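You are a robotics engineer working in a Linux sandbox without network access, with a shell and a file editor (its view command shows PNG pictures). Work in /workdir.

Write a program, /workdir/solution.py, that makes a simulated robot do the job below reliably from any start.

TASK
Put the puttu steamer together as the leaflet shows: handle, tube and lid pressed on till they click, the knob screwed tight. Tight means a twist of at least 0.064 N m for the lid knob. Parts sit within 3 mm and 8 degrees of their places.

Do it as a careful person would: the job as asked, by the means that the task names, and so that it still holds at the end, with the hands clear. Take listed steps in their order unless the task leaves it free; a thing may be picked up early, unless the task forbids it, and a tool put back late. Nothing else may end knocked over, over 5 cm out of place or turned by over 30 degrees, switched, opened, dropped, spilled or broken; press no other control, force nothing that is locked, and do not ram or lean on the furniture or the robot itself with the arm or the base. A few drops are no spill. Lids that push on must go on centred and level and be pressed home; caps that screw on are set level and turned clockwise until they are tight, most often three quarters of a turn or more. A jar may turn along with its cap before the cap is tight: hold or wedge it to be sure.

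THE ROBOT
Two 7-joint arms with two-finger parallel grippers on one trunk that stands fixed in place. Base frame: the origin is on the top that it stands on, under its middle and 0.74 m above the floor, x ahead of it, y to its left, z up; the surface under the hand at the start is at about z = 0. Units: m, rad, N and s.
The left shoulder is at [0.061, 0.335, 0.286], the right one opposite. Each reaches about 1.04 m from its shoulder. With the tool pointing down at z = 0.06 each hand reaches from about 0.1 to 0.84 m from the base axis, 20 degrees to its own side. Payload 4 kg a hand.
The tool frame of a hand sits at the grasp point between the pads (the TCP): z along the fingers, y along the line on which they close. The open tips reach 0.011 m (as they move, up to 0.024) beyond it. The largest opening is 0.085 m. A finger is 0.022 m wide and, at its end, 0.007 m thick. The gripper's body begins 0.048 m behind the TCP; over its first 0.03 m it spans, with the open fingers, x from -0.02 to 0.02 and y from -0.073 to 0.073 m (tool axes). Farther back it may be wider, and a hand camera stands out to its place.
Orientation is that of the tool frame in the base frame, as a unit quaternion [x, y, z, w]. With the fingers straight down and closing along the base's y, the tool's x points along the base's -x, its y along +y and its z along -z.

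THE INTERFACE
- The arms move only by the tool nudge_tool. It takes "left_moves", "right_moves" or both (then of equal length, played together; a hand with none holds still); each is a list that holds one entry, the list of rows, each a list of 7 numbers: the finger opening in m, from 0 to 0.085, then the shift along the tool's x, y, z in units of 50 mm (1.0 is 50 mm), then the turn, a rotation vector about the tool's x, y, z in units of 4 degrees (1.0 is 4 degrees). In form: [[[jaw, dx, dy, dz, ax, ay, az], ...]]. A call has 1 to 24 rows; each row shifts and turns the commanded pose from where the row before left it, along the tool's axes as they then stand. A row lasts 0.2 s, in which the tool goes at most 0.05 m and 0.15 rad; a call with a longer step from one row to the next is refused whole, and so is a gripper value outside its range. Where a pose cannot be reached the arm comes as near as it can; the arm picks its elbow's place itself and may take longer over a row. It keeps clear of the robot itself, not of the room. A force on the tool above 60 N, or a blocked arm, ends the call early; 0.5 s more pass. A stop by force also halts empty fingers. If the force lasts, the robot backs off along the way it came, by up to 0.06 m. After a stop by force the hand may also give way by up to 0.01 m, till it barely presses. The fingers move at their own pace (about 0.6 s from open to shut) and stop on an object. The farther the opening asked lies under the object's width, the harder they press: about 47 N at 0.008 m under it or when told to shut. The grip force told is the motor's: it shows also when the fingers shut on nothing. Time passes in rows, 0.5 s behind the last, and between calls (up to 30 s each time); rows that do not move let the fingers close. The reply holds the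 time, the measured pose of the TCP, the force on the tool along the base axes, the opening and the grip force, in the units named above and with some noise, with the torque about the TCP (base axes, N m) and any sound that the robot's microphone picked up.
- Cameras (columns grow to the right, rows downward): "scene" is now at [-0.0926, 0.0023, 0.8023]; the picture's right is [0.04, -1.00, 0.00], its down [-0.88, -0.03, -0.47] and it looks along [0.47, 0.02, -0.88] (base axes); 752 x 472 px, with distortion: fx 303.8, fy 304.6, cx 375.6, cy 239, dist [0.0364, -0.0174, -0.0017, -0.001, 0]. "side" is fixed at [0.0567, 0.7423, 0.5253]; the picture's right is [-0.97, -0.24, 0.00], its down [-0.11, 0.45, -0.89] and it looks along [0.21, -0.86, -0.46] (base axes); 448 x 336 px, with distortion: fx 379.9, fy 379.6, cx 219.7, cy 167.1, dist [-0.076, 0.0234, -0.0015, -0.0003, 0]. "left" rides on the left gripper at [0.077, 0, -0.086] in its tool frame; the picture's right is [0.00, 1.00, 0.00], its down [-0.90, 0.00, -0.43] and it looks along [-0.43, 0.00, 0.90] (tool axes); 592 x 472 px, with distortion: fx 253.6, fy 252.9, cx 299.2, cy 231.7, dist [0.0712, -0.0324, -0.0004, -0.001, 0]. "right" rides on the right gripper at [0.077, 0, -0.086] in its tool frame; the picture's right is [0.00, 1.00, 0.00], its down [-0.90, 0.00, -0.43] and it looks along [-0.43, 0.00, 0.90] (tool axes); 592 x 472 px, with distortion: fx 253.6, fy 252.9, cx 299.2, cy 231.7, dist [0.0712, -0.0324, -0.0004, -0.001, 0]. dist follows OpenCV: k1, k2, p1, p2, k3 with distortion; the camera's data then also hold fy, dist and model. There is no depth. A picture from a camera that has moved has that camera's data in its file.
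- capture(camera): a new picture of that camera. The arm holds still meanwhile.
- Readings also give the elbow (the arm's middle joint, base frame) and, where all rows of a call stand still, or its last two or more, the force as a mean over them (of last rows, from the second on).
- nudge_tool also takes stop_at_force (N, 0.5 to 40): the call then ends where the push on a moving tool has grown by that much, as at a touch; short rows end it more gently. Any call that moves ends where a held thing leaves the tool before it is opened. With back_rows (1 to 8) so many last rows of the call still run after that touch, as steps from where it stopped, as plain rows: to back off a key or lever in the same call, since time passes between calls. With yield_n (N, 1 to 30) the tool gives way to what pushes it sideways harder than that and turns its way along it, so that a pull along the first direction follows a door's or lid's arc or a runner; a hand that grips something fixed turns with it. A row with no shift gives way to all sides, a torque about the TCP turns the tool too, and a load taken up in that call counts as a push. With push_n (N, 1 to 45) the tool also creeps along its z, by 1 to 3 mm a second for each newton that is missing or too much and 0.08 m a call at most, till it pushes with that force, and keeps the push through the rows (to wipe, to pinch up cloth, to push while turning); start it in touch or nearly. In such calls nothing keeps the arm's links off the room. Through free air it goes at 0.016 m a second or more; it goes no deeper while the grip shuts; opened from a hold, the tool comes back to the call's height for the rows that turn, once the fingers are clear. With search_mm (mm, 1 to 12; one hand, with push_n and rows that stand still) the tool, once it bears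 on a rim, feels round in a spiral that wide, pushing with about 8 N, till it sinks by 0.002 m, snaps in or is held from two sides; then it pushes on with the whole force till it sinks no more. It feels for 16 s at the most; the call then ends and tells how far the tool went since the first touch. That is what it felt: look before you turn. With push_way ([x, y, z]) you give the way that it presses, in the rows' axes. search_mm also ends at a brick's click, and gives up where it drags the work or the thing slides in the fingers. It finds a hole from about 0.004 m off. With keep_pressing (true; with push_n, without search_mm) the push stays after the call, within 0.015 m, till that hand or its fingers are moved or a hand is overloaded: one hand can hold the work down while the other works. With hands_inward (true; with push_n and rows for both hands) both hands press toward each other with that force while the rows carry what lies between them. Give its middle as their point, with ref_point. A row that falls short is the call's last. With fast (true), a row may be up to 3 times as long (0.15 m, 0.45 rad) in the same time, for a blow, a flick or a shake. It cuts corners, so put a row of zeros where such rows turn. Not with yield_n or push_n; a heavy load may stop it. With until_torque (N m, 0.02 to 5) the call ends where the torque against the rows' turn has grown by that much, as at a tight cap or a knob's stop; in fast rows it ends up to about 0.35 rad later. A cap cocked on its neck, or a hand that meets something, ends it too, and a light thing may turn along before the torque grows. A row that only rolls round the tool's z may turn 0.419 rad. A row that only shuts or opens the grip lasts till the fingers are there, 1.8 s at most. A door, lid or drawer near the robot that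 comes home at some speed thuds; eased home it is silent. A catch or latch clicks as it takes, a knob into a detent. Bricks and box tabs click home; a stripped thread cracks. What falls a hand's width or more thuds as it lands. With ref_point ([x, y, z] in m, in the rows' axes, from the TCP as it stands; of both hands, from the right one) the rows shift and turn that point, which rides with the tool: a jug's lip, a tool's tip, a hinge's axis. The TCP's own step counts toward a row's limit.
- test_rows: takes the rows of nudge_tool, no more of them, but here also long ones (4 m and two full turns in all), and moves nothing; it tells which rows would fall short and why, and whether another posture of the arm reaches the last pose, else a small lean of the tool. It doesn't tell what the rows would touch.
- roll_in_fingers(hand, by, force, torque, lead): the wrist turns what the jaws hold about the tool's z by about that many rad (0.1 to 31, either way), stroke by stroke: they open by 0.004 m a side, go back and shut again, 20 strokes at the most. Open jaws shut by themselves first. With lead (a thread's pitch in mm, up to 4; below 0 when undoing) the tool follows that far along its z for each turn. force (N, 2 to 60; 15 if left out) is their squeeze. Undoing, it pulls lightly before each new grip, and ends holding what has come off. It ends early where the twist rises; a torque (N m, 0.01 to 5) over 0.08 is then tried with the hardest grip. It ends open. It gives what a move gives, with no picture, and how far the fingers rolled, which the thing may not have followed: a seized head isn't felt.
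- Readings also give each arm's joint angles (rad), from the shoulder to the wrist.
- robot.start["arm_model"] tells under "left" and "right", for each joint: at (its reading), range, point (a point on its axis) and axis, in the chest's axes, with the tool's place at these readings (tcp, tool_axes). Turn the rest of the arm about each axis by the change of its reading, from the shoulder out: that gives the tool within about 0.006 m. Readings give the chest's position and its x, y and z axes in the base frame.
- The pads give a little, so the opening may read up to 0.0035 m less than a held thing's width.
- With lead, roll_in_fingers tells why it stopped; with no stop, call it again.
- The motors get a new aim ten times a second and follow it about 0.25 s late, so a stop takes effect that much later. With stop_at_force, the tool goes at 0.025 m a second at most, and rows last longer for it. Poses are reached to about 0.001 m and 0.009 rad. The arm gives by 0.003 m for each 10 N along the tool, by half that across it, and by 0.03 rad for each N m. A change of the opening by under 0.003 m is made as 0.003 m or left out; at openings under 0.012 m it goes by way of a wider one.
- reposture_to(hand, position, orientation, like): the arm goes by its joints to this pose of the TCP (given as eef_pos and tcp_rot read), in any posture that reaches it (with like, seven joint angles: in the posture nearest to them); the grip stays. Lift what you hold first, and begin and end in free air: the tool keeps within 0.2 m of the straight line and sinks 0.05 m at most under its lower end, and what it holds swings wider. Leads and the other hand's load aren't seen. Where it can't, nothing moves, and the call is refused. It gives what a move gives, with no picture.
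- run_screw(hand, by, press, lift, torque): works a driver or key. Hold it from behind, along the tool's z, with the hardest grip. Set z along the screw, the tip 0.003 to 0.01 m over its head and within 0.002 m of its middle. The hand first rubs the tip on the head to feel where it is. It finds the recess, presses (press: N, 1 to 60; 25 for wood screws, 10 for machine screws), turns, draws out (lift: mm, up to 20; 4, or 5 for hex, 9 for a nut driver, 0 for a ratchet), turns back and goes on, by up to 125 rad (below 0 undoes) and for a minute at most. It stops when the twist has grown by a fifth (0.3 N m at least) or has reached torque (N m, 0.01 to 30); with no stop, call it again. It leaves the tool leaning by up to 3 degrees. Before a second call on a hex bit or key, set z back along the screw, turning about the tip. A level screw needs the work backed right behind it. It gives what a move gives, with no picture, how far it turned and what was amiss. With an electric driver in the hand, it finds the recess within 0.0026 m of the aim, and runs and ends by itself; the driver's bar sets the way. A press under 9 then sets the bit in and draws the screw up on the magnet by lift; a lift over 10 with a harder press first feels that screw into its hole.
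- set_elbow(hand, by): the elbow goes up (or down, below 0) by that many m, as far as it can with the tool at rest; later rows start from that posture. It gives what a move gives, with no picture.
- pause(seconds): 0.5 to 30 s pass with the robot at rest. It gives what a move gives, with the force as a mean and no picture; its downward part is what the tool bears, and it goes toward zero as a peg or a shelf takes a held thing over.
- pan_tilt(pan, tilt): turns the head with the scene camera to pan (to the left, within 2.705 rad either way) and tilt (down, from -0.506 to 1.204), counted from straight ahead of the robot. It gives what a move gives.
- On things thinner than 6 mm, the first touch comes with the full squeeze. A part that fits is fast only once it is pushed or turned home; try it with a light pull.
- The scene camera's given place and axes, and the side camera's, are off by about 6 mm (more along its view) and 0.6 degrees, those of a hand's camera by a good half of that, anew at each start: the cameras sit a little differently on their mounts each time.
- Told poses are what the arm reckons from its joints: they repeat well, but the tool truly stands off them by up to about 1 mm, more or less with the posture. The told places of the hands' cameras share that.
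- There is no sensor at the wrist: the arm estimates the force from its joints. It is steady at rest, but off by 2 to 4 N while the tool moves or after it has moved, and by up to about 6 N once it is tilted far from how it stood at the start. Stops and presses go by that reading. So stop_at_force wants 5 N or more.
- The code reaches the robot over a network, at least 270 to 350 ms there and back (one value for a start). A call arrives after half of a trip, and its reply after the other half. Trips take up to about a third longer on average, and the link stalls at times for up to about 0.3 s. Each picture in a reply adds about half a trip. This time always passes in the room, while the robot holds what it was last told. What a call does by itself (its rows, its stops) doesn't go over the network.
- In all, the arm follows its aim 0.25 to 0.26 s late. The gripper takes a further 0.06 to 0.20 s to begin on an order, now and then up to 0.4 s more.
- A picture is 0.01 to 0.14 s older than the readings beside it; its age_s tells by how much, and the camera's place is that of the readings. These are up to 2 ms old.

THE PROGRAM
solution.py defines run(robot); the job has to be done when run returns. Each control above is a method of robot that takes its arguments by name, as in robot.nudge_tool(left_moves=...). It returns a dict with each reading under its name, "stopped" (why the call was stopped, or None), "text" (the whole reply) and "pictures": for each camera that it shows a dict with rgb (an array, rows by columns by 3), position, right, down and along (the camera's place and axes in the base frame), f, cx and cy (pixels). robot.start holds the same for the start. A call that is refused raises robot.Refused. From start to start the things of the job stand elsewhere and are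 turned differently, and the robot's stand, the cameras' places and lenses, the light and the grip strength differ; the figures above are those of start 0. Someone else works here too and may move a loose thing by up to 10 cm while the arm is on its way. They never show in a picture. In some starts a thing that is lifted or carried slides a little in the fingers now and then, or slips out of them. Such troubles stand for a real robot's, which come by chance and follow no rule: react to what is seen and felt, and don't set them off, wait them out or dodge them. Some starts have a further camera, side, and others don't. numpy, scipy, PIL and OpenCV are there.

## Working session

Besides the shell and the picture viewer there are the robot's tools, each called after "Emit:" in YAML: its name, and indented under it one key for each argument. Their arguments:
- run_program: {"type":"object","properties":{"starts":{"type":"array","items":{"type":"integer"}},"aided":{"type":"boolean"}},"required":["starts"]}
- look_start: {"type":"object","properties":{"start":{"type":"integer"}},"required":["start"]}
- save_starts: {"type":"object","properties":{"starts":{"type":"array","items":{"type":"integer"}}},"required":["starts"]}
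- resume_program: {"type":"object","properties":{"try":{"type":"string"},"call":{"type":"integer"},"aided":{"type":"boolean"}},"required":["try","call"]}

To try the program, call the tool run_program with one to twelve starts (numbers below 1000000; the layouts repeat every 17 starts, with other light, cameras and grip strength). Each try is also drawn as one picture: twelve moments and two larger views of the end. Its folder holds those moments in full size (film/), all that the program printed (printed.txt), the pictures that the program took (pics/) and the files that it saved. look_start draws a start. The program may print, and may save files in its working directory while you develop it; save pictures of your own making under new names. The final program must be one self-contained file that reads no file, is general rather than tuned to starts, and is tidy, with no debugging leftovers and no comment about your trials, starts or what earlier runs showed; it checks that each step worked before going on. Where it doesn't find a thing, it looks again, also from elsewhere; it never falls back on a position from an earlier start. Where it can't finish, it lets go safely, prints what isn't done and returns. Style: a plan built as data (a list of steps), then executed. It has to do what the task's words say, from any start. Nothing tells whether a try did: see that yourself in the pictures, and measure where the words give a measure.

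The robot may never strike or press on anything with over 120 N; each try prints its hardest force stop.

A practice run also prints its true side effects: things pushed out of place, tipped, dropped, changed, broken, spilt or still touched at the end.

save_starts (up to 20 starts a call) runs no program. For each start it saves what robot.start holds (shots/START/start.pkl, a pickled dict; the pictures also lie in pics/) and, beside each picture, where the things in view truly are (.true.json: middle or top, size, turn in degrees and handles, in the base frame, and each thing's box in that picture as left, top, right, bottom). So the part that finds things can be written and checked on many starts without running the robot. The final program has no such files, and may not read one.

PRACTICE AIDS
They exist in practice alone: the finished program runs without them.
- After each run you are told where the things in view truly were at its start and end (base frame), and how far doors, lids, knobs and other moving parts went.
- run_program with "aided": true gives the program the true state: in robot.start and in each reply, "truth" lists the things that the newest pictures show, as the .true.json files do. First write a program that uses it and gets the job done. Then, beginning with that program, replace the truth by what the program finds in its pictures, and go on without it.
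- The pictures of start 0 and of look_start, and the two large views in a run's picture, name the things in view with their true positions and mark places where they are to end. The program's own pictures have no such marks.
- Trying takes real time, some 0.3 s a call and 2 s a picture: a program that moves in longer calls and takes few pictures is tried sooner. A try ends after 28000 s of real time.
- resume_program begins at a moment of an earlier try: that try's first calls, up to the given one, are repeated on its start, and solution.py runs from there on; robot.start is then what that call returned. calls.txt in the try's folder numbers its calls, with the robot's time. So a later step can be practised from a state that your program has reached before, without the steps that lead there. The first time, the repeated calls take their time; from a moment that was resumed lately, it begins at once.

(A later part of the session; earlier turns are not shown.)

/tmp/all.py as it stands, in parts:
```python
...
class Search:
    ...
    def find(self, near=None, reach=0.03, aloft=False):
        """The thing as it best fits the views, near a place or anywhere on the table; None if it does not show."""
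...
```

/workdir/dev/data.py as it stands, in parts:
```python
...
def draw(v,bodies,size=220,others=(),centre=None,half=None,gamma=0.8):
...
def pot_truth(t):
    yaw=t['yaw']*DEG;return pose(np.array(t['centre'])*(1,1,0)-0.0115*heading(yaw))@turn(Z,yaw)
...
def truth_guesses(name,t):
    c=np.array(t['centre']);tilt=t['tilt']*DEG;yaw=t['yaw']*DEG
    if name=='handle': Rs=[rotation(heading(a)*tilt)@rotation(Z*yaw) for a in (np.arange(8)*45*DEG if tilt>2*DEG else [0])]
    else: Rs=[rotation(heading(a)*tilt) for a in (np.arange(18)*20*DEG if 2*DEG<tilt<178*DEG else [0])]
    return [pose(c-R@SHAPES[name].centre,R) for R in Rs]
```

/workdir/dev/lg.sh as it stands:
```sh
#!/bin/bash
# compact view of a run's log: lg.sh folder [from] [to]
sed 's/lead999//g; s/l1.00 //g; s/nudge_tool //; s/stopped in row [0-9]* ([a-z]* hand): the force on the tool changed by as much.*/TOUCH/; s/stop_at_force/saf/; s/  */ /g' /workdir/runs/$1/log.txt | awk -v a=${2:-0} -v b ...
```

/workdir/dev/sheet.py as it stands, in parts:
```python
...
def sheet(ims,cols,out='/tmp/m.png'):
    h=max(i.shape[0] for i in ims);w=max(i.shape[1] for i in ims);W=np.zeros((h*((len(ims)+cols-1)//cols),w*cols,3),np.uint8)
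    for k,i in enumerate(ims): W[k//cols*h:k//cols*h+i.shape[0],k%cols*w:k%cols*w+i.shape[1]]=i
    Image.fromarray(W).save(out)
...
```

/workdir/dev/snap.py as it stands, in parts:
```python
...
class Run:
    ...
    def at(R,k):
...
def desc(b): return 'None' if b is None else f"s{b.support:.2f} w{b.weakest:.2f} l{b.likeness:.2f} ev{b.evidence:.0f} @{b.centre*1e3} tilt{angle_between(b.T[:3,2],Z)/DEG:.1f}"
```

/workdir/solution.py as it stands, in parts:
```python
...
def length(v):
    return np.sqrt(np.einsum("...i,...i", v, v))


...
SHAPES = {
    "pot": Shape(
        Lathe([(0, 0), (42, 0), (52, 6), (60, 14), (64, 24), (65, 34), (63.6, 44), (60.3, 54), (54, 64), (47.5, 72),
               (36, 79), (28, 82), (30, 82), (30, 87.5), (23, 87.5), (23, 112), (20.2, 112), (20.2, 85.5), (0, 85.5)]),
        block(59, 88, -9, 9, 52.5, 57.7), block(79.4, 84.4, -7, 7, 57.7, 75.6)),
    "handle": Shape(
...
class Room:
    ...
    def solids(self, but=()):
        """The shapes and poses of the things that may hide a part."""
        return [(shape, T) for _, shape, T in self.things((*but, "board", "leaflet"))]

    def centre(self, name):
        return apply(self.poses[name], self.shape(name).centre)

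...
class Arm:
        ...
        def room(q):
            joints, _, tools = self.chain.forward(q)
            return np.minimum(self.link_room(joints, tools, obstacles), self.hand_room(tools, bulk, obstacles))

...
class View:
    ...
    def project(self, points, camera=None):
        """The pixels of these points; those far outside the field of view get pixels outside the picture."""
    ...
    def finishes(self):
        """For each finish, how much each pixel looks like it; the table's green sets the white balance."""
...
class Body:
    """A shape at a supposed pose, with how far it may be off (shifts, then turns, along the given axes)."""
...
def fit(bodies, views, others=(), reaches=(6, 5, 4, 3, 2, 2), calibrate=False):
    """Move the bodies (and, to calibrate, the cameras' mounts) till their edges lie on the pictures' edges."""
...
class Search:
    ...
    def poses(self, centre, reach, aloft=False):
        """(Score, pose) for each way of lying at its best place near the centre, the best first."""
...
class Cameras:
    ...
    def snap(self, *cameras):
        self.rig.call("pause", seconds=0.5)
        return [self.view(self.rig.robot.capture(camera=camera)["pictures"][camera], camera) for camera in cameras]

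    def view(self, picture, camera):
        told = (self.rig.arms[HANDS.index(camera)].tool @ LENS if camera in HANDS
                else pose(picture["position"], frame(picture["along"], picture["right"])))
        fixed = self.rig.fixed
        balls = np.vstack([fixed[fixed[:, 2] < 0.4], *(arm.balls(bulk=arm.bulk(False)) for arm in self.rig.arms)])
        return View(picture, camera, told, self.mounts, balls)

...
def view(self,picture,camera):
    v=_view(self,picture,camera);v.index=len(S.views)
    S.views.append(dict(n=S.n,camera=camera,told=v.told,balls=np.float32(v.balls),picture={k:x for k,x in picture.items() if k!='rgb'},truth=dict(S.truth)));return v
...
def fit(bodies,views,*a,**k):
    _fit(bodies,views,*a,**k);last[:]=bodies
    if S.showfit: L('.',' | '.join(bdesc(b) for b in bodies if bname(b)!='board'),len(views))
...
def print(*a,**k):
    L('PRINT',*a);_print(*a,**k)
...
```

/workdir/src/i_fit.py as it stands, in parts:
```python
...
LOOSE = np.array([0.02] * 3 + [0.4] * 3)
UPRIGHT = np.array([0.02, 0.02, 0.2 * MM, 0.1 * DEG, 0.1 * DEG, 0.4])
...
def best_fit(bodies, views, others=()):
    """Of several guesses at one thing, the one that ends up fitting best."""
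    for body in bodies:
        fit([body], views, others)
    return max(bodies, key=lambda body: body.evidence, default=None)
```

View /workdir/runs/027_start0/film.png

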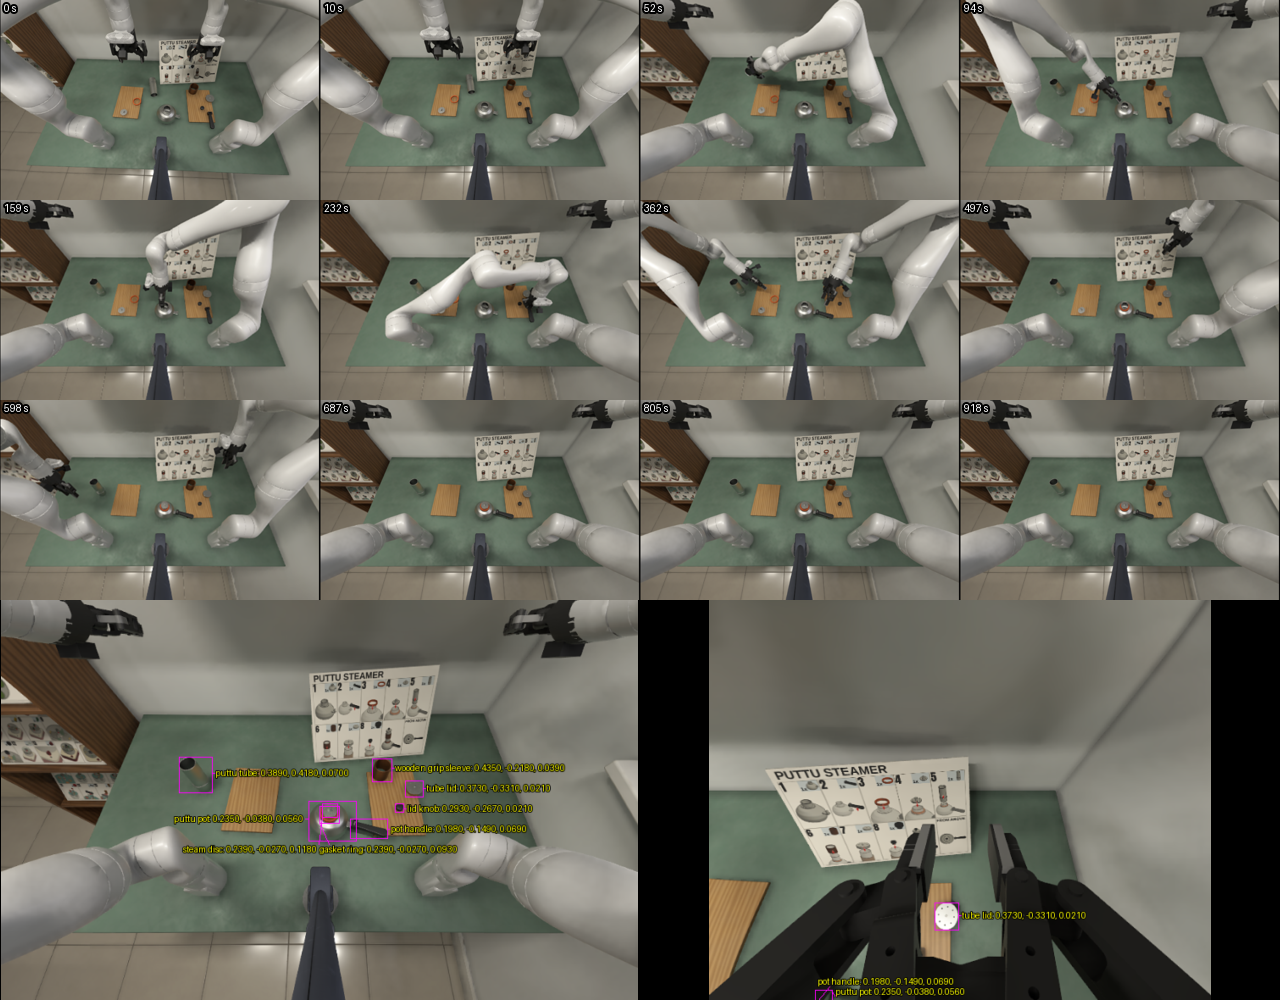

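```bash
cd /workdir; export OMP_NUM_THREADS=1 OPENBLAS_NUM_THREADS=1; ls -l --time-style=full-iso runs/027_start*/{solution.py,log.txt,film.png} | awk '{print $7,$9}'; dev/lg.sh 027_start0 0 55 | grep -v '^ 85'; dev/lg.sh 027_start0 243 263 | grep -E 'find|confirm'; dev/lg.sh 027_start0 291 330 | grep find; cat > /tmp/t.py <<'E'
exec(open('/workdir/dev/snap.py').read())
for f in ('027_start0','027_start3'):
    R=Run(f);k=[i for i,s in enumerate(R.snaps) if s['what']=='stirs'][0];j,s,_=R.at(k)
    for i,d in enumerate(R.views):
        if d['camera']=='scene' and d['n']<12:
            v=R.view(i,j.eyes.mounts);b=Body(SHAPES['tube'],j.room.poses['tube']);fit([b],[v],j.room.solids(but=('tube',)),(3,2,2));print(d['n'],v.project(b.centre),d['told'][:3,2]*1e3,desc(b),v.project(j.room.centre('tube')))
R=Run('027_start0');ims=[]
for k,s in enumerate(R.snaps):
    if s['what']=='find' and s['extra'][0]=='tube' and 291<=s['n']<=335 and len(ims)<12:
        j,s,a=R.at(k)
        for v in j.search.views:
            c=v.project(np.array([0.389,0.418,0.07]))
            if not (0<c[0]<v.size[0] and 0<c[1]<v.size[1]): continue
            h=0.11*v.focal[0]/length(v.eye-(0.389,0.418,0.07));ims.append(draw(v,[],240,centre=c,half=h));v.rgb=np.uint8(np.dstack([v.finishes['steel']]*3)*255);ims.append(draw(v,[],240,centre=c,half=h))
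sheet(ims,6,'/tmp/s.png')
E
python /tmp/t.py
```

```text
00:00:00.000000000 runs/027_start0/film.png
04:17:30.383610708 runs/027_start0/log.txt
04:03:06.494247009 runs/027_start0/solution.py
00:00:00.000000000 runs/027_start3/film.png
04:20:48.103619047 runs/027_start3/log.txt
04:03:06.370439031 runs/027_start3/solution.py
 0 0 ===== survey the table cpu0
 3 3 find #0 leaflet 3 -> leaflet s0.41 w0.38 l0.65 ev103 @[ 609.6 -182.2 132.5] 
 3 3 find #1 pot 3 -> pot s0.41 w0.15 l0.61 ev159 lead238 @[233.3 -38.7 55.9] e[-0.6 -0.8] yaw-0.4
 3 3 find #2 tube 3 -> tube s0.42 w0.21 l0.64 ev143 lead87 @[456. 72.8 25.2] e[ 3. -0.2 -2.8] tilt 92.0/91.0
 3 3 ===== keep the tube from rolling away cpu4
 3 3 stirs #6 tube cpu4
 9 8 = True
 12 14 find #7 tube 1 -> tube s0.43 w0.43 l0.57 ev112 lead223 @[455.1 72.1 23.4] e[ 2.1 -0.9 -4.6] tilt 91.8/91.0
 22 36 confirm #9 tube cpu5
 22 36 . tube s0.23 w0.23 ev-75 @[454.3 73.2 22.1] e[ 1.3 0.2 -5.9] tilt 94.7/91.0 1
 22 36 find #10 tube 1 -> tube s0.61 w0.61 l0.58 ev334 lead498 @[450.5 74.6 25.9] e[-2.5 1.6 -2.1] tilt 91.3/91.0
 24 41 > right {'saf': 9} z 32.1 F [ 2.1 -0.5 -0.6] w 85.3 {}
 25 43 held right w51.7/52.0 lean60 tilt32 off [ 0.7 0.1 -0.1]
 27 46 set_down right cpu5
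 34 66 > right {'saf': 6} z 107.1 F [ 2.9 0.2 -1.8] w 51.7 {'stopped': "TOUCH
 36 69 ===== calibrate the cameras cpu5
 36 69 calibrate cpu5
247 472 find #49 disc 1 -> disc s0.71 w0.71 l0.49 ev150 lead72 @[250.3 258.4 24.2] e[1.3 1.4 1.2] tilt 16.2/0.0
254 487 find #50 disc 2 -> disc s0.46 w0.38 l0.64 ev117 lead15 @[251.3 260.7 18.2] e[ 2.3 3.7 -4.8] tilt 2.6/0.0
263 505 confirm #52 disc cpu41
294 554 find #57 tube 1 -> None
294 554 find #58 tube 1 -> tube s0.17 w0.17 l0.16 ev-73 lead15 @[256.2 480.1 29.8] e[-132.8 62.1 -40.2] tilt 94.2/0.0
300 567 find #59 tube 1 -> None
300 567 find #60 tube 1 -> None
300 567 find #61 tube 1 -> None
324 601 find #62 tube 8 -> tube s0.21 w0.15 l0.41 ev-111 lead3 @[524. -46.4 26. ] e[ 135. -464.4 -44. ] tilt 89.2/0.0
328 611 find #63 tube 1 -> tube s0.33 w0.33 l0.32 ev22 lead87 @[525.6 -51. 31.2] e[ 136.6 -469. -38.8] tilt 87.3/0.0
3 [353.3  197.07] [ 455.2     0.7  -890.39] s0.32 w0.32 l1.00 ev7 @[454.74  70.57  13.93] tilt90.9 [352.36 194.63]
5 [352.54 196.8 ] [ 455.2     0.7  -890.39] s0.34 w0.34 l1.00 ev13 @[453.22  72.65  17.58] tilt95.2 [352.36 194.63]
6 [352.75 197.29] [ 455.2     0.7  -890.39] s0.30 w0.30 l1.00 ev-1 @[450.67  71.85  18.6 ] tilt87.2 [352.36 194.63]
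7 [352.66 196.9 ] [ 455.2     0.7  -890.39] s0.33 w0.33 l1.00 ev10 @[453.69  72.37  16.37] tilt94.8 [352.36 194.63]
8 [352.63 197.22] [ 455.2     0.7  -890.39] s0.32 w0.32 l1.00 ev5 @[448.46  71.88  22.16] tilt85.7 [352.36 194.63]
9 [353.12 197.07] [ 455.2     0.7  -890.39] s0.29 w0.29 l1.00 ev-4 @[453.33  70.95  15.95] tilt89.0 [352.36 194.63]
3 [288.44 224.47] [ 454.6    0.7 -890.7] s0.21 w0.21 l1.00 ev-35 @[331.22 219.12  46.37] tilt100.4 [288.67 225.85]
5 [288.63 225.14] [ 454.6    0.7 -890.7] s0.20 w0.20 l1.00 ev-36 @[329.76 218.67  45.59] tilt98.5 [288.67 225.85]
6 [287.54 227.63] [ 454.6    0.7 -890.7] s0.29 w0.29 l1.00 ev-5 @[324.45 221.51  42.3 ] tilt96.5 [288.67 225.85]
7 [288.67 224.98] [ 454.6    0.7 -890.7] s0.20 w0.20 l1.00 ev-37 @[331.2  219.13  43.83] tilt99.8 [288.67 225.85]
8 [288.54 224.52] [ 454.6    0.7 -890.7] s0.21 w0.21 l1.00 ev-35 @[331.94 219.31  44.83] tilt100.7 [288.67 225.85]
9 [288.35 224.36] [ 454.6    0.7 -890.7] s0.23 w0.23 l1.00 ev-27 @[331.31 219.28  46.78] tilt95.9 [288.67 225.85]
```

View /tmp/s.png

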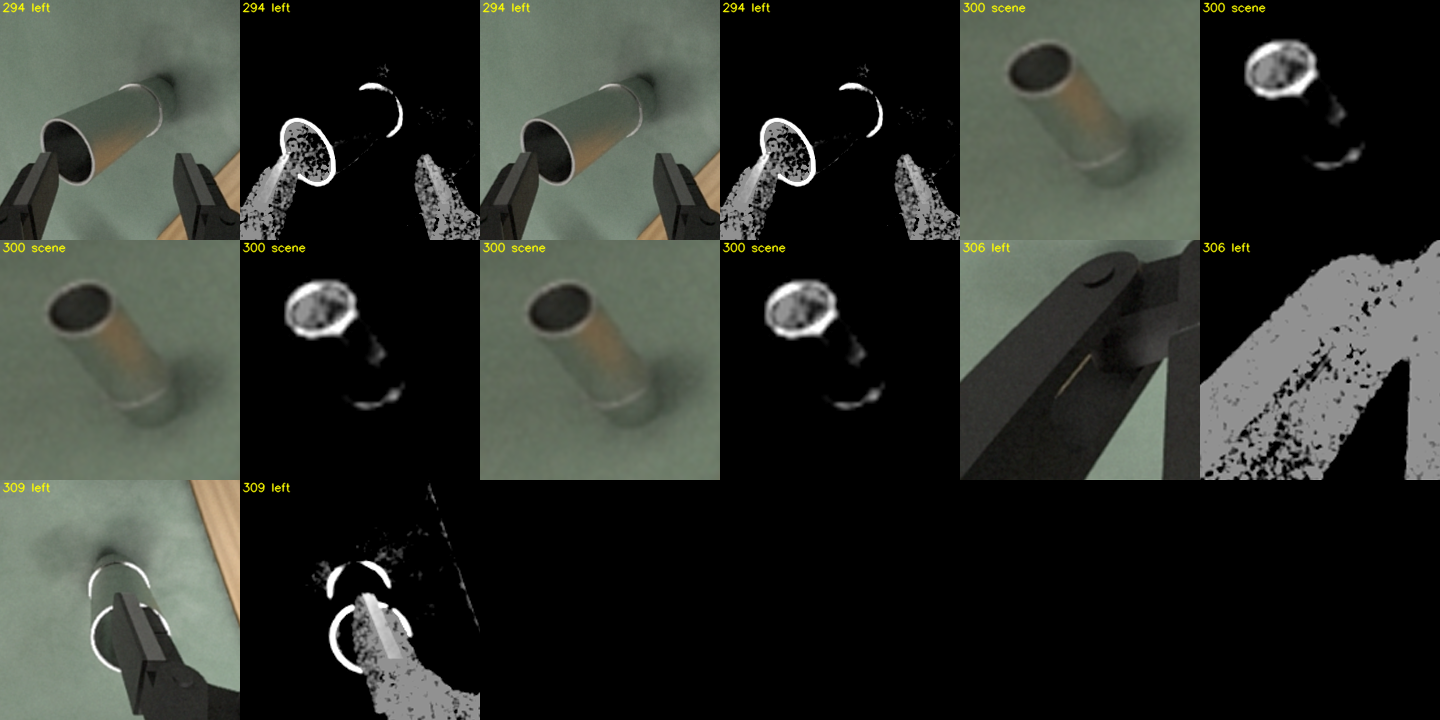

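```bash
cd /workdir; W=170 dev/lg.sh 027_start3 0 420 | grep -vE '^ ?[0-9]+ [0-9]+ (gauge|confirm|examine|inspect|engage|locate) ' | awk '/\. pot .*(\||2$)/ && !/^ ?[0-9]+ [0-9]+ \. (handle|ring|disc)/ {if ($1==last) next; last=$1} {print}' | grep -vE 'find #[0-9]+ [a-z]+ 9 ' | head -120
```

```text
 0 0 ===== survey the table cpu0
 3 3 find #0 leaflet 3 -> leaflet s0.43 w0.08 l0.68 ev82 @[ 615.3 -234.9 132.5] 
 3 3 find #1 pot 3 -> pot s0.32 w0.11 l0.47 ev19 lead0 @[209.7 -66.3 56. ] e[ 4.5 11.5] yaw+167.1
 3 3 find #2 tube 3 -> tube s0.35 w0.31 l0.56 ev56 lead83 @[329.8 219.4 41.8] e[2.8 4.4 3.8] tilt 95.0/91.0
 3 3 ===== keep the tube from rolling away cpu4
 3 3 stirs #6 tube cpu4
 9 8 = True
 12 15 find #7 tube 1 -> tube s0.53 w0.53 l0.58 ev187 lead141 @[328.1 213.8 36.6] e[ 1.1 -1.2 -1.4] tilt 91.7/91.0
 20 33 . tube s0.27 w0.27 ev-33 @[327.4 217.5 36.9] e[ 0.4 2.5 -1.1] tilt 92.1/91.0 1
 20 33 find #10 tube 1 -> tube s0.26 w0.26 l0.57 ev-43 lead55 @[325.1 218.6 36.4] e[-1.9 3.6 -1.6] tilt 90.9/91.0
 20 33 !! TROUBLE the tube is not where it was
 20 33 PRINT keep the tube from rolling away: the tube is not where it was
 20 33 recover cpu5
 21 35 stirs #11 tube cpu5
 27 36 = True
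 32 51 find #12 tube 1 -> tube s0.59 w0.59 l0.57 ev258 lead333 @[326.8 215.6 37.3] e[-0.2 0.6 -0.7] tilt 92.4/91.0
 39 64 . tube s0.29 w0.29 ev-12 @[325.9 214.3 35.6] e[-1.1 -0.7 -2.4] tilt 82.4/91.0 1
 39 64 find #15 tube 1 -> tube s0.61 w0.61 l0.59 ev351 lead495 @[327.7 210.8 34.2] e[ 0.7 -4.2 -3.8] tilt 91.4/91.0
 41 68 > right {'saf': 9} z 41.4 F [0.1 0.1 1.1] w 85.1 {}
 42 70 held right w51.1/52.0 lean75 tilt20 off [ 0. -0.4 -0.1]
 44 74 set_down right cpu6
 50 90 > right {'saf': 6} z 106.1 F [-1.6 -0.6 1.2] w 50.8 {'stopped': "TOUCH
 53 94 ===== calibrate the cameras cpu6
 53 94 calibrate cpu6
 98 187 find #16 pot 8 -> pot s0.46 w0.39 l0.62 ev1871 lead874 @[229.4 -76.9 55.6] e[ 1.3 -0.8] yaw-0.4
 98 187 . pot s0.50 w0.43 l0.62 ev2427 lead874 @[228.2 -76.4 56.3] e[ 0.2 -0.3] yaw-0.3 9
 98 187 find #17 pot 8 -> pot s0.50 w0.46 l0.63 ev2390 lead740 @[228.1 -76.5 56.2] e[ 0.1 -0.4] yaw-0.3
 98 187 . pot s0.50 w0.43 l0.63 ev2427 lead740 @[228.2 -76.4 56.3] e[ 0.2 -0.3] yaw-0.3 9
 98 187 mounts ('scene', array([ 3.7, -1.6, -7.5, -0.3, 0.7, -0. ])) ('left', array([ 0.2, -1.3, -1.2, -0.3, 0.2, 0.1])) ('right', array([-3.1, -0.9, -3.7, 0.4, -0. , -0.
 98 187 ===== make room for the handle cpu29
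 98 187 turn 0
 98 187 ===== set the handle on its tab cpu29
101 214 find #30 handle 1 -> handle s0.38 w0.38 l0.36 ev56 lead39 @[ 383.3 -266.2 21.6] e[ 3.3 -0.2 0.6] tilt 178.6/0.0
104 219 find #31 handle 2 -> handle s0.34 w0.28 l0.37 ev56 lead37 @[ 381.5 -266.1 21.1] e[ 1.5 -0.1 0.1] tilt 8.6/0.0
104 219 find #32 sleeve 2 -> sleeve s0.63 w0.60 l0.68 ev295 lead366 @[ 310.2 -360.4 39.3] e[-0.8 -0.4 0.3] tilt 0.2/0.0
104 219 find #33 lid 2 -> lid s0.47 w0.28 l0.73 ev118 lead90 @[ 428.9 -389.3 19.8] e[ 0.9 -0.3 -1.2] tilt 15.1/0.0
104 219 find #34 knob 2 -> knob s0.68 w0.65 l0.53 ev116 lead68 @[ 297.8 -250.7 21.9] e[-0.2 0.3 0.9] tilt 0.7/0.0
113 237 . handle s0.29 w0.27 ev-22 @[ 381.6 -266. 21.9] e[1.6 0. 0.9] tilt 14.6/0.0 3
113 237 !! TROUBLE the handle is not where it was
113 237 PRINT set the handle on its tab: the handle is not where it was
113 237 recover cpu31
120 252 find #37 pot 1 -> pot s0.53 w0.53 l0.53 ev326 lead125 @[227.8 -76.5 56. ] e[-0.2 -0.5] yaw-0.3
123 258 find #38 pot 2 -> pot s0.44 w0.41 l0.57 ev382 lead39 @[210.8 -69. 56. ] e[ 0.1 -0.7] yaw+110.0
126 263 find #39 handle 1 -> handle s0.40 w0.40 l0.59 ev68 lead8 @[ 377.4 -267.2 19.9] e[-2.6 -1.2 -1.1] tilt 96.6/0.0
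130 270 find #40 handle 2 -> handle s0.38 w0.37 l0.47 ev112 lead46 @[ 377.3 -266.2 19.8] e[-2.7 -0.2 -1.2] tilt 96.9/0.0
130 270 find #41 sleeve 2 -> sleeve s0.69 w0.67 l0.73 ev372 lead424 @[ 310.4 -360.6 39.2] e[-0.6 -0.6 0.2] tilt 0.2/0.0
130 270 find #42 lid 2 -> lid s0.51 w0.49 l0.52 ev76 lead71 @[ 428.4 -390.1 20.6] e[ 0.4 -1.1 -0.4] tilt 0.7/0.0
130 270 find #43 knob 2 -> knob s0.44 w0.42 l0.57 ev48 lead4 @[ 298.6 -251.3 23.5] e[ 0.6 -0.3 2.5] tilt 13.1/0.0
139 290 . handle s0.36 w0.32 ev119 @[ 377. -266.2 19.5] e[-3. -0.2 -1.5] tilt 93.1/0.0 3
141 294 > left {'saf': 9} z 38.1 F [0.9 0.2 0.8] w 40.3 {}
143 297 !! TROUBLE the fingers did not close on the thing as planned
143 297 PRINT set the handle on its tab: the fingers did not close on the thing as planned
143 297 recover cpu35
152 313 find #46 pot 1 -> pot s0.52 w0.52 l0.54 ev316 lead81 @[227.8 -76.5 56. ] e[-0.2 -0.5] yaw-0.1
155 318 find #47 pot 2 -> pot s0.51 w0.51 l0.60 ev603 lead118 @[228. -76.5 56. ] e[-0. -0.5] yaw-0.0
158 323 find #48 handle 1 -> handle s0.28 w0.28 l0.35 ev-11 lead11 @[ 386. -263.1 31.7] e[ 6. 2.9 10.7] tilt 7.6/0.0
158 323 find #49 handle 1 -> handle s0.46 w0.46 l0.35 ev114 lead116 @[ 378.6 -271.5 17.7] e[-1.4 -5.5 -3.3] tilt 1.4/0.0
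161 328 find #50 handle 2 -> handle s0.34 w0.30 l0.35 ev59 lead54 @[ 380.5 -266.7 21.3] e[ 0.5 -0.7 0.3] tilt 5.7/0.0
161 328 find #51 sleeve 2 -> sleeve s0.63 w0.61 l0.71 ev288 lead372 @[ 310.1 -360.7 39.1] e[-0.9 -0.7 0.1] tilt 0.2/0.0
161 328 find #52 lid 2 -> lid s0.26 w0.19 l0.66 ev-35 lead77 @[ 426.1 -391.1 24.1] e[-1.9 -2.1 3.1] tilt 12.8/0.0
161 328 find #53 knob 2 -> knob s0.69 w0.68 l0.56 ev112 lead81 @[ 297.9 -250.7 22. ] e[-0.1 0.3 1. ] tilt 0.2/0.0
167 339 . handle s0.54 w0.48 ev586 @[ 379.8 -266.3 21. ] e[-0.2 -0.3 0. ] tilt 0.6/0.0 3
171 345 > right {'saf': 9} z 41.4 F [-0.1 -0.8 0.7] w 45.8 {}
172 347 held right w25.9/26.0 lean20 tilt20 off [ 0. -0.2 0.3]
182 364 . handle s0.47 w0.37 ev238 @[344. -53. 127.5] e[1. 0. 1.5] tilt 2.5/4.0 | pot s0.43 w0.40 ev174 @[228.1 -76. 56. ] e[ 0.1 -0. ] yaw-0.0 2
186 368 . handle s0.52 w0.41 ev322 @[343.2 -53.7 92. ] e[0.2 0.3 1. ] tilt 0.3/2.0 | pot s0.44 w0.42 ev210 @[228. -76.1 56. ] e[-0. -0.1] yaw-0.1 2
188 373 > right {'saf': 5} z 100.9 F [0.6 0.1 2.7] w 25.9 {}
191 374 . handle s0.51 w0.40 ev307 @[343.6 -53.4 80.8] e[0.6 0.6 1.8] tilt 0.1/1.0 | pot s0.43 w0.42 ev170 @[227.7 -76.1 56.1] e[-0.3 -0.1] yaw-0.1 2
192 377 > right {'saf': 8} z 95.9 F [0.7 0.5 2.2] w 25.9 {}
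193 378 > right {'saf': 6} z 93.3 F [0.6 0.1 1.1] w 25.9 {}
198 382 . pot s0.39 w0.34 ev184 @[227.6 -75.9 56.1] e[-0.4 0.2] yaw-0.4 2
198 382 = True [82. 0. 58.]
198 382 ===== press the handle on till it clicks cpu39
206 400 . pot s0.41 w0.41 ev173 @[274.1 -66.9 56.2] e[-0.8 -0.3] yaw+0.3 1
210 406 > left {'saf': 9} z 115.5 F [1.1 0.5 0.4] w 70.3 {}
211 408 held left w45.8/46.0 lean25 tilt25 off [-0.4 -0.4 0.4]
212 410 > left {'push_n': 40} z 112.5 F [-2.2 9. 38.1] w 45.8 {}
217 417 . pot s0.48 w0.48 ev290 @[273.8 -67.8 56.2] e[-0.2 -0.1] yaw+0.1 1
219 423 > right {'saf': 6} z 105.0 F [-1.6 -0.1 1.7] w 0.0 {'stopped': "TOUCH
220 425 > right {'push_n': 12} z 104.9 F [-2.6 -1.8 10.9] w 0.0 {}
221 426 > right {'push_n': 20} z 104.8 F [-4.4 -3.5 20.4] w 0.0 {}
222 428 > right {'push_n': 28} z 104.7 F [-5.8 -4.9 27.7] w 0.0 {}
223 430 > right {'push_n': 36} z 104.0 F [-6.3 -6. 34.6] w 0.0 {'heard': 'snap'}
242 461 . pot s0.35 w0.26 ev134 @[226.1 -76.7 56.1] e[-0.8 0.3] yaw-0.1 2
242 461 = True [82. 0. 58.]
242 461 ===== set the gasket on the neck cpu43
248 473 find #63 ring 1 -> ring s0.68 w0.68 l0.49 ev270 lead167 @[364.4 119.5 14.6] e[ 0.4 0.5 -0.4] tilt 1.3/0.0
252 480 find #64 ring 2 -> ring s0.69 w0.69 l0.63 ev494 lead466 @[364.5 119.5 14.6] e[ 0.5 0.5 -0.4] tilt 0.8/0.0
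252 480 find #65 disc 2 -> disc s0.49 w0.44 l0.54 ev77 lead63 @[240.1 193.1 22.8] e[-0.9 1.1 -0.2] tilt 0.6/0.0
257 487 . ring s0.69 w0.68 ev741 @[364.4 119.3 14.8] e[ 0.4 0.3 -0.2] tilt 0.8/0.0 3
259 492 > left {'saf': 9} z 36.2 F [ 1.1 0. -1.4] w 24.5 {}
260 493 held left w8.0/7.0 lean0 tilt1 off [-0.1 0. 0.3]
272 517 . ring s0.53 w0.41 ev209 @[215.2 -78.7 160.3] e[-0.8 0.3 1.3] tilt 1.0/1.0 | pot s0.45 w0.35 ev446 @[272.9 -67. 56.2] e[-1. 0.4] yaw-0.3 2
276 521 . ring s0.53 w0.49 ev239 @[215. -79.4 122.2] e[-1. -0.4 0.2] tilt 1.0/1.0 | pot s0.40 w0.35 ev294 @[272.9 -67.2 56.3] e[-1.1 0.2] yaw-0.4 2
278 525 > left {'saf': 5} z 136.6 F [0.2 0.2 3.3] w 8.0 {}
281 527 . ring s0.57 w0.55 ev263 @[214.1 -79.1 114.6] e[-0.9 -0.1 -0.4] tilt 0.4/1.0 | pot s0.41 w0.35 ev310 @[272.2 -67.1 56.6] e[-1.9 0.4] yaw-0.5 2
286 532 . pot s0.38 w0.31 ev262 @[273. -67.3 56.7] e[-0.2 0.3] yaw-0.6 2
286 532 = True [ 0. 0. 109.3]
286 532 ===== push the gasket down onto its ledge cpu47
291 540 . pot s0.55 w0.55 ev450 @[273.2 -67.8 59.9] e[ 0.1 -0.1] yaw-0.6 1
293 548 > left {'saf': 28} z 117.7 F [ 1.5 5. 24.3] w 50.4 {}
308 578 . pot s0.45 w0.45 ev550 @[273.7 -67.4 56.6] e[-0.3 -0.3] yaw-0.2 2
308 578 = True [ 0. 0. 87.5]
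308 578 ===== lay the steam disc on the neck cpu50
313 589 find #74 disc 1 -> disc s0.52 w0.52 l0.69 ev121 lead50 @[239.6 191.3 16.1] e[-1.4 -0.7 -6.9] tilt 130.4/0.0
317 597 find #75 disc 2 -> disc s0.62 w0.57 l0.71 ev273 lead109 @[241. 192.2 23.3] e[-0. 0.2 0.3] tilt 0.6/0.0
325 612 . disc s0.61 w0.57 ev402 @[241.2 192.2 23.4] e[0.2 0.2 0.4] tilt 0.4/0.0 3
327 616 > right {'saf': 9} z 47.7 F [ 1. -0.7 1.6] w 31.8 {}
328 617 held right w11.9/12.0 lean0 tilt0 off [-0.2 0.3 0.3]
338 634 . disc s0.42 w0.35 ev83 @[216.3 -79.5 168. ] e[0.3 0.5 1. ] tilt 1.6/0.0 | pot s0.46 w0.43 ev526 @[274. -67.1 56.6] e[-0.1 -0.1] yaw-0.1 2
342 638 . disc s0.48 w0.44 ev119 @[215.7 -79.8 131.9] e[-0.3 0.2 0.9] tilt 2.4/1.0 | pot s0.45 w0.43 ev503 @[274. -67. 56.7] e[-0.2 -0. ] yaw-0.2 2
344 643 > right {'saf': 5} z 144.7 F [-1.6 0. 0.1] w 11.9 {}
347 644 . disc s0.51 w0.51 ev123 @[215.8 -79.1 120.4] e[-0.2 -0.1 1.4] tilt 0.2/1.0 | pot s0.46 w0.46 ev534 @[274. -67.1 56.8] e[-0.3 -0.1] yaw-0.2 2
348 648 > right {'saf': 6} z 142.6 F [-0.1 0.4 0.1] w 11.9 {'stopped': "TOUCH
353 652 . pot s0.45 w0.44 ev535 @[273.8 -67.1 56.8] e[-0.5 -0.1] yaw-0.2 2
353 652 = True [ 0. 0. 105.3]
353 652 ===== set the tube over the neck cpu52
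356 658 find #82 tube 1 -> None
356 658 find #83 tube 1 -> None
363 675 find #84 tube 1 -> tube s0.33 w0.33 l0.19 ev9 lead16 @[ 532.6 -382.2 30. ] e[ 138.6 -800.2 -40. ] tilt 93.7/0.0
```

```bash
cd /workdir; export OMP_NUM_THREADS=1 OPENBLAS_NUM_THREADS=1; cat > /tmp/t.py <<'E'
exec(open('/workdir/dev/snap.py').read())
R=Run('027_start3');ims=[]
for k in (31,40,38,10):
    j,s,a=R.at(k);t0=time.process_time();b=j.search.find(*a,**s['kw']);name=j.search.name;t=s['truth'][name];print(k,name,desc(b),round(time.process_time()-t0,2))
    gs=[Body(SHAPES[name],G,UPRIGHT if name=='pot' else LOOSE) for G in ([pot_truth(t)] if name=='pot' else truth_guesses(name,t)[:1] if name=='handle' else [j.room.poses[name]])]
    t0=time.process_time();g=best_fit(gs,j.search.views,j.room.solids(but=(name,)));print('   from truth',desc(g),round(time.process_time()-t0,2))
    for v in j.search.views: ims+=[draw(v,[b],330),draw(v,[g],330)]
sheet(ims,4,'/tmp/s.png')
E
python /tmp/t.py
```

```text
31 handle s0.34 w0.28 l0.37 ev56 @[ 381.53 -266.06   21.13] tilt8.6 0.56
   from truth s0.55 w0.54 l1.00 ev338 @[ 379.36 -266.14   21.16] tilt0.3 0.03
40 handle s0.38 w0.37 l0.47 ev112 @[ 377.3  -266.2    19.85] tilt96.9 0.54
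   from truth s0.54 w0.54 l1.00 ev348 @[ 379.56 -266.19   21.32] tilt1.0 0.03
38 pot s0.44 w0.41 l0.57 ev382 @[210.82 -68.96  55.99] tilt0.0 0.32
   from truth s0.51 w0.49 l1.00 ev591 @[228.05 -76.62  56.  ] tilt0.0 0.04
10 tube s0.26 w0.26 l0.57 ev-43 @[325.12 218.62  36.4 ] tilt90.9 0.13
   from truth s0.27 w0.27 l1.00 ev-33 @[327.39 217.52  36.94] tilt92.1 0.02
```

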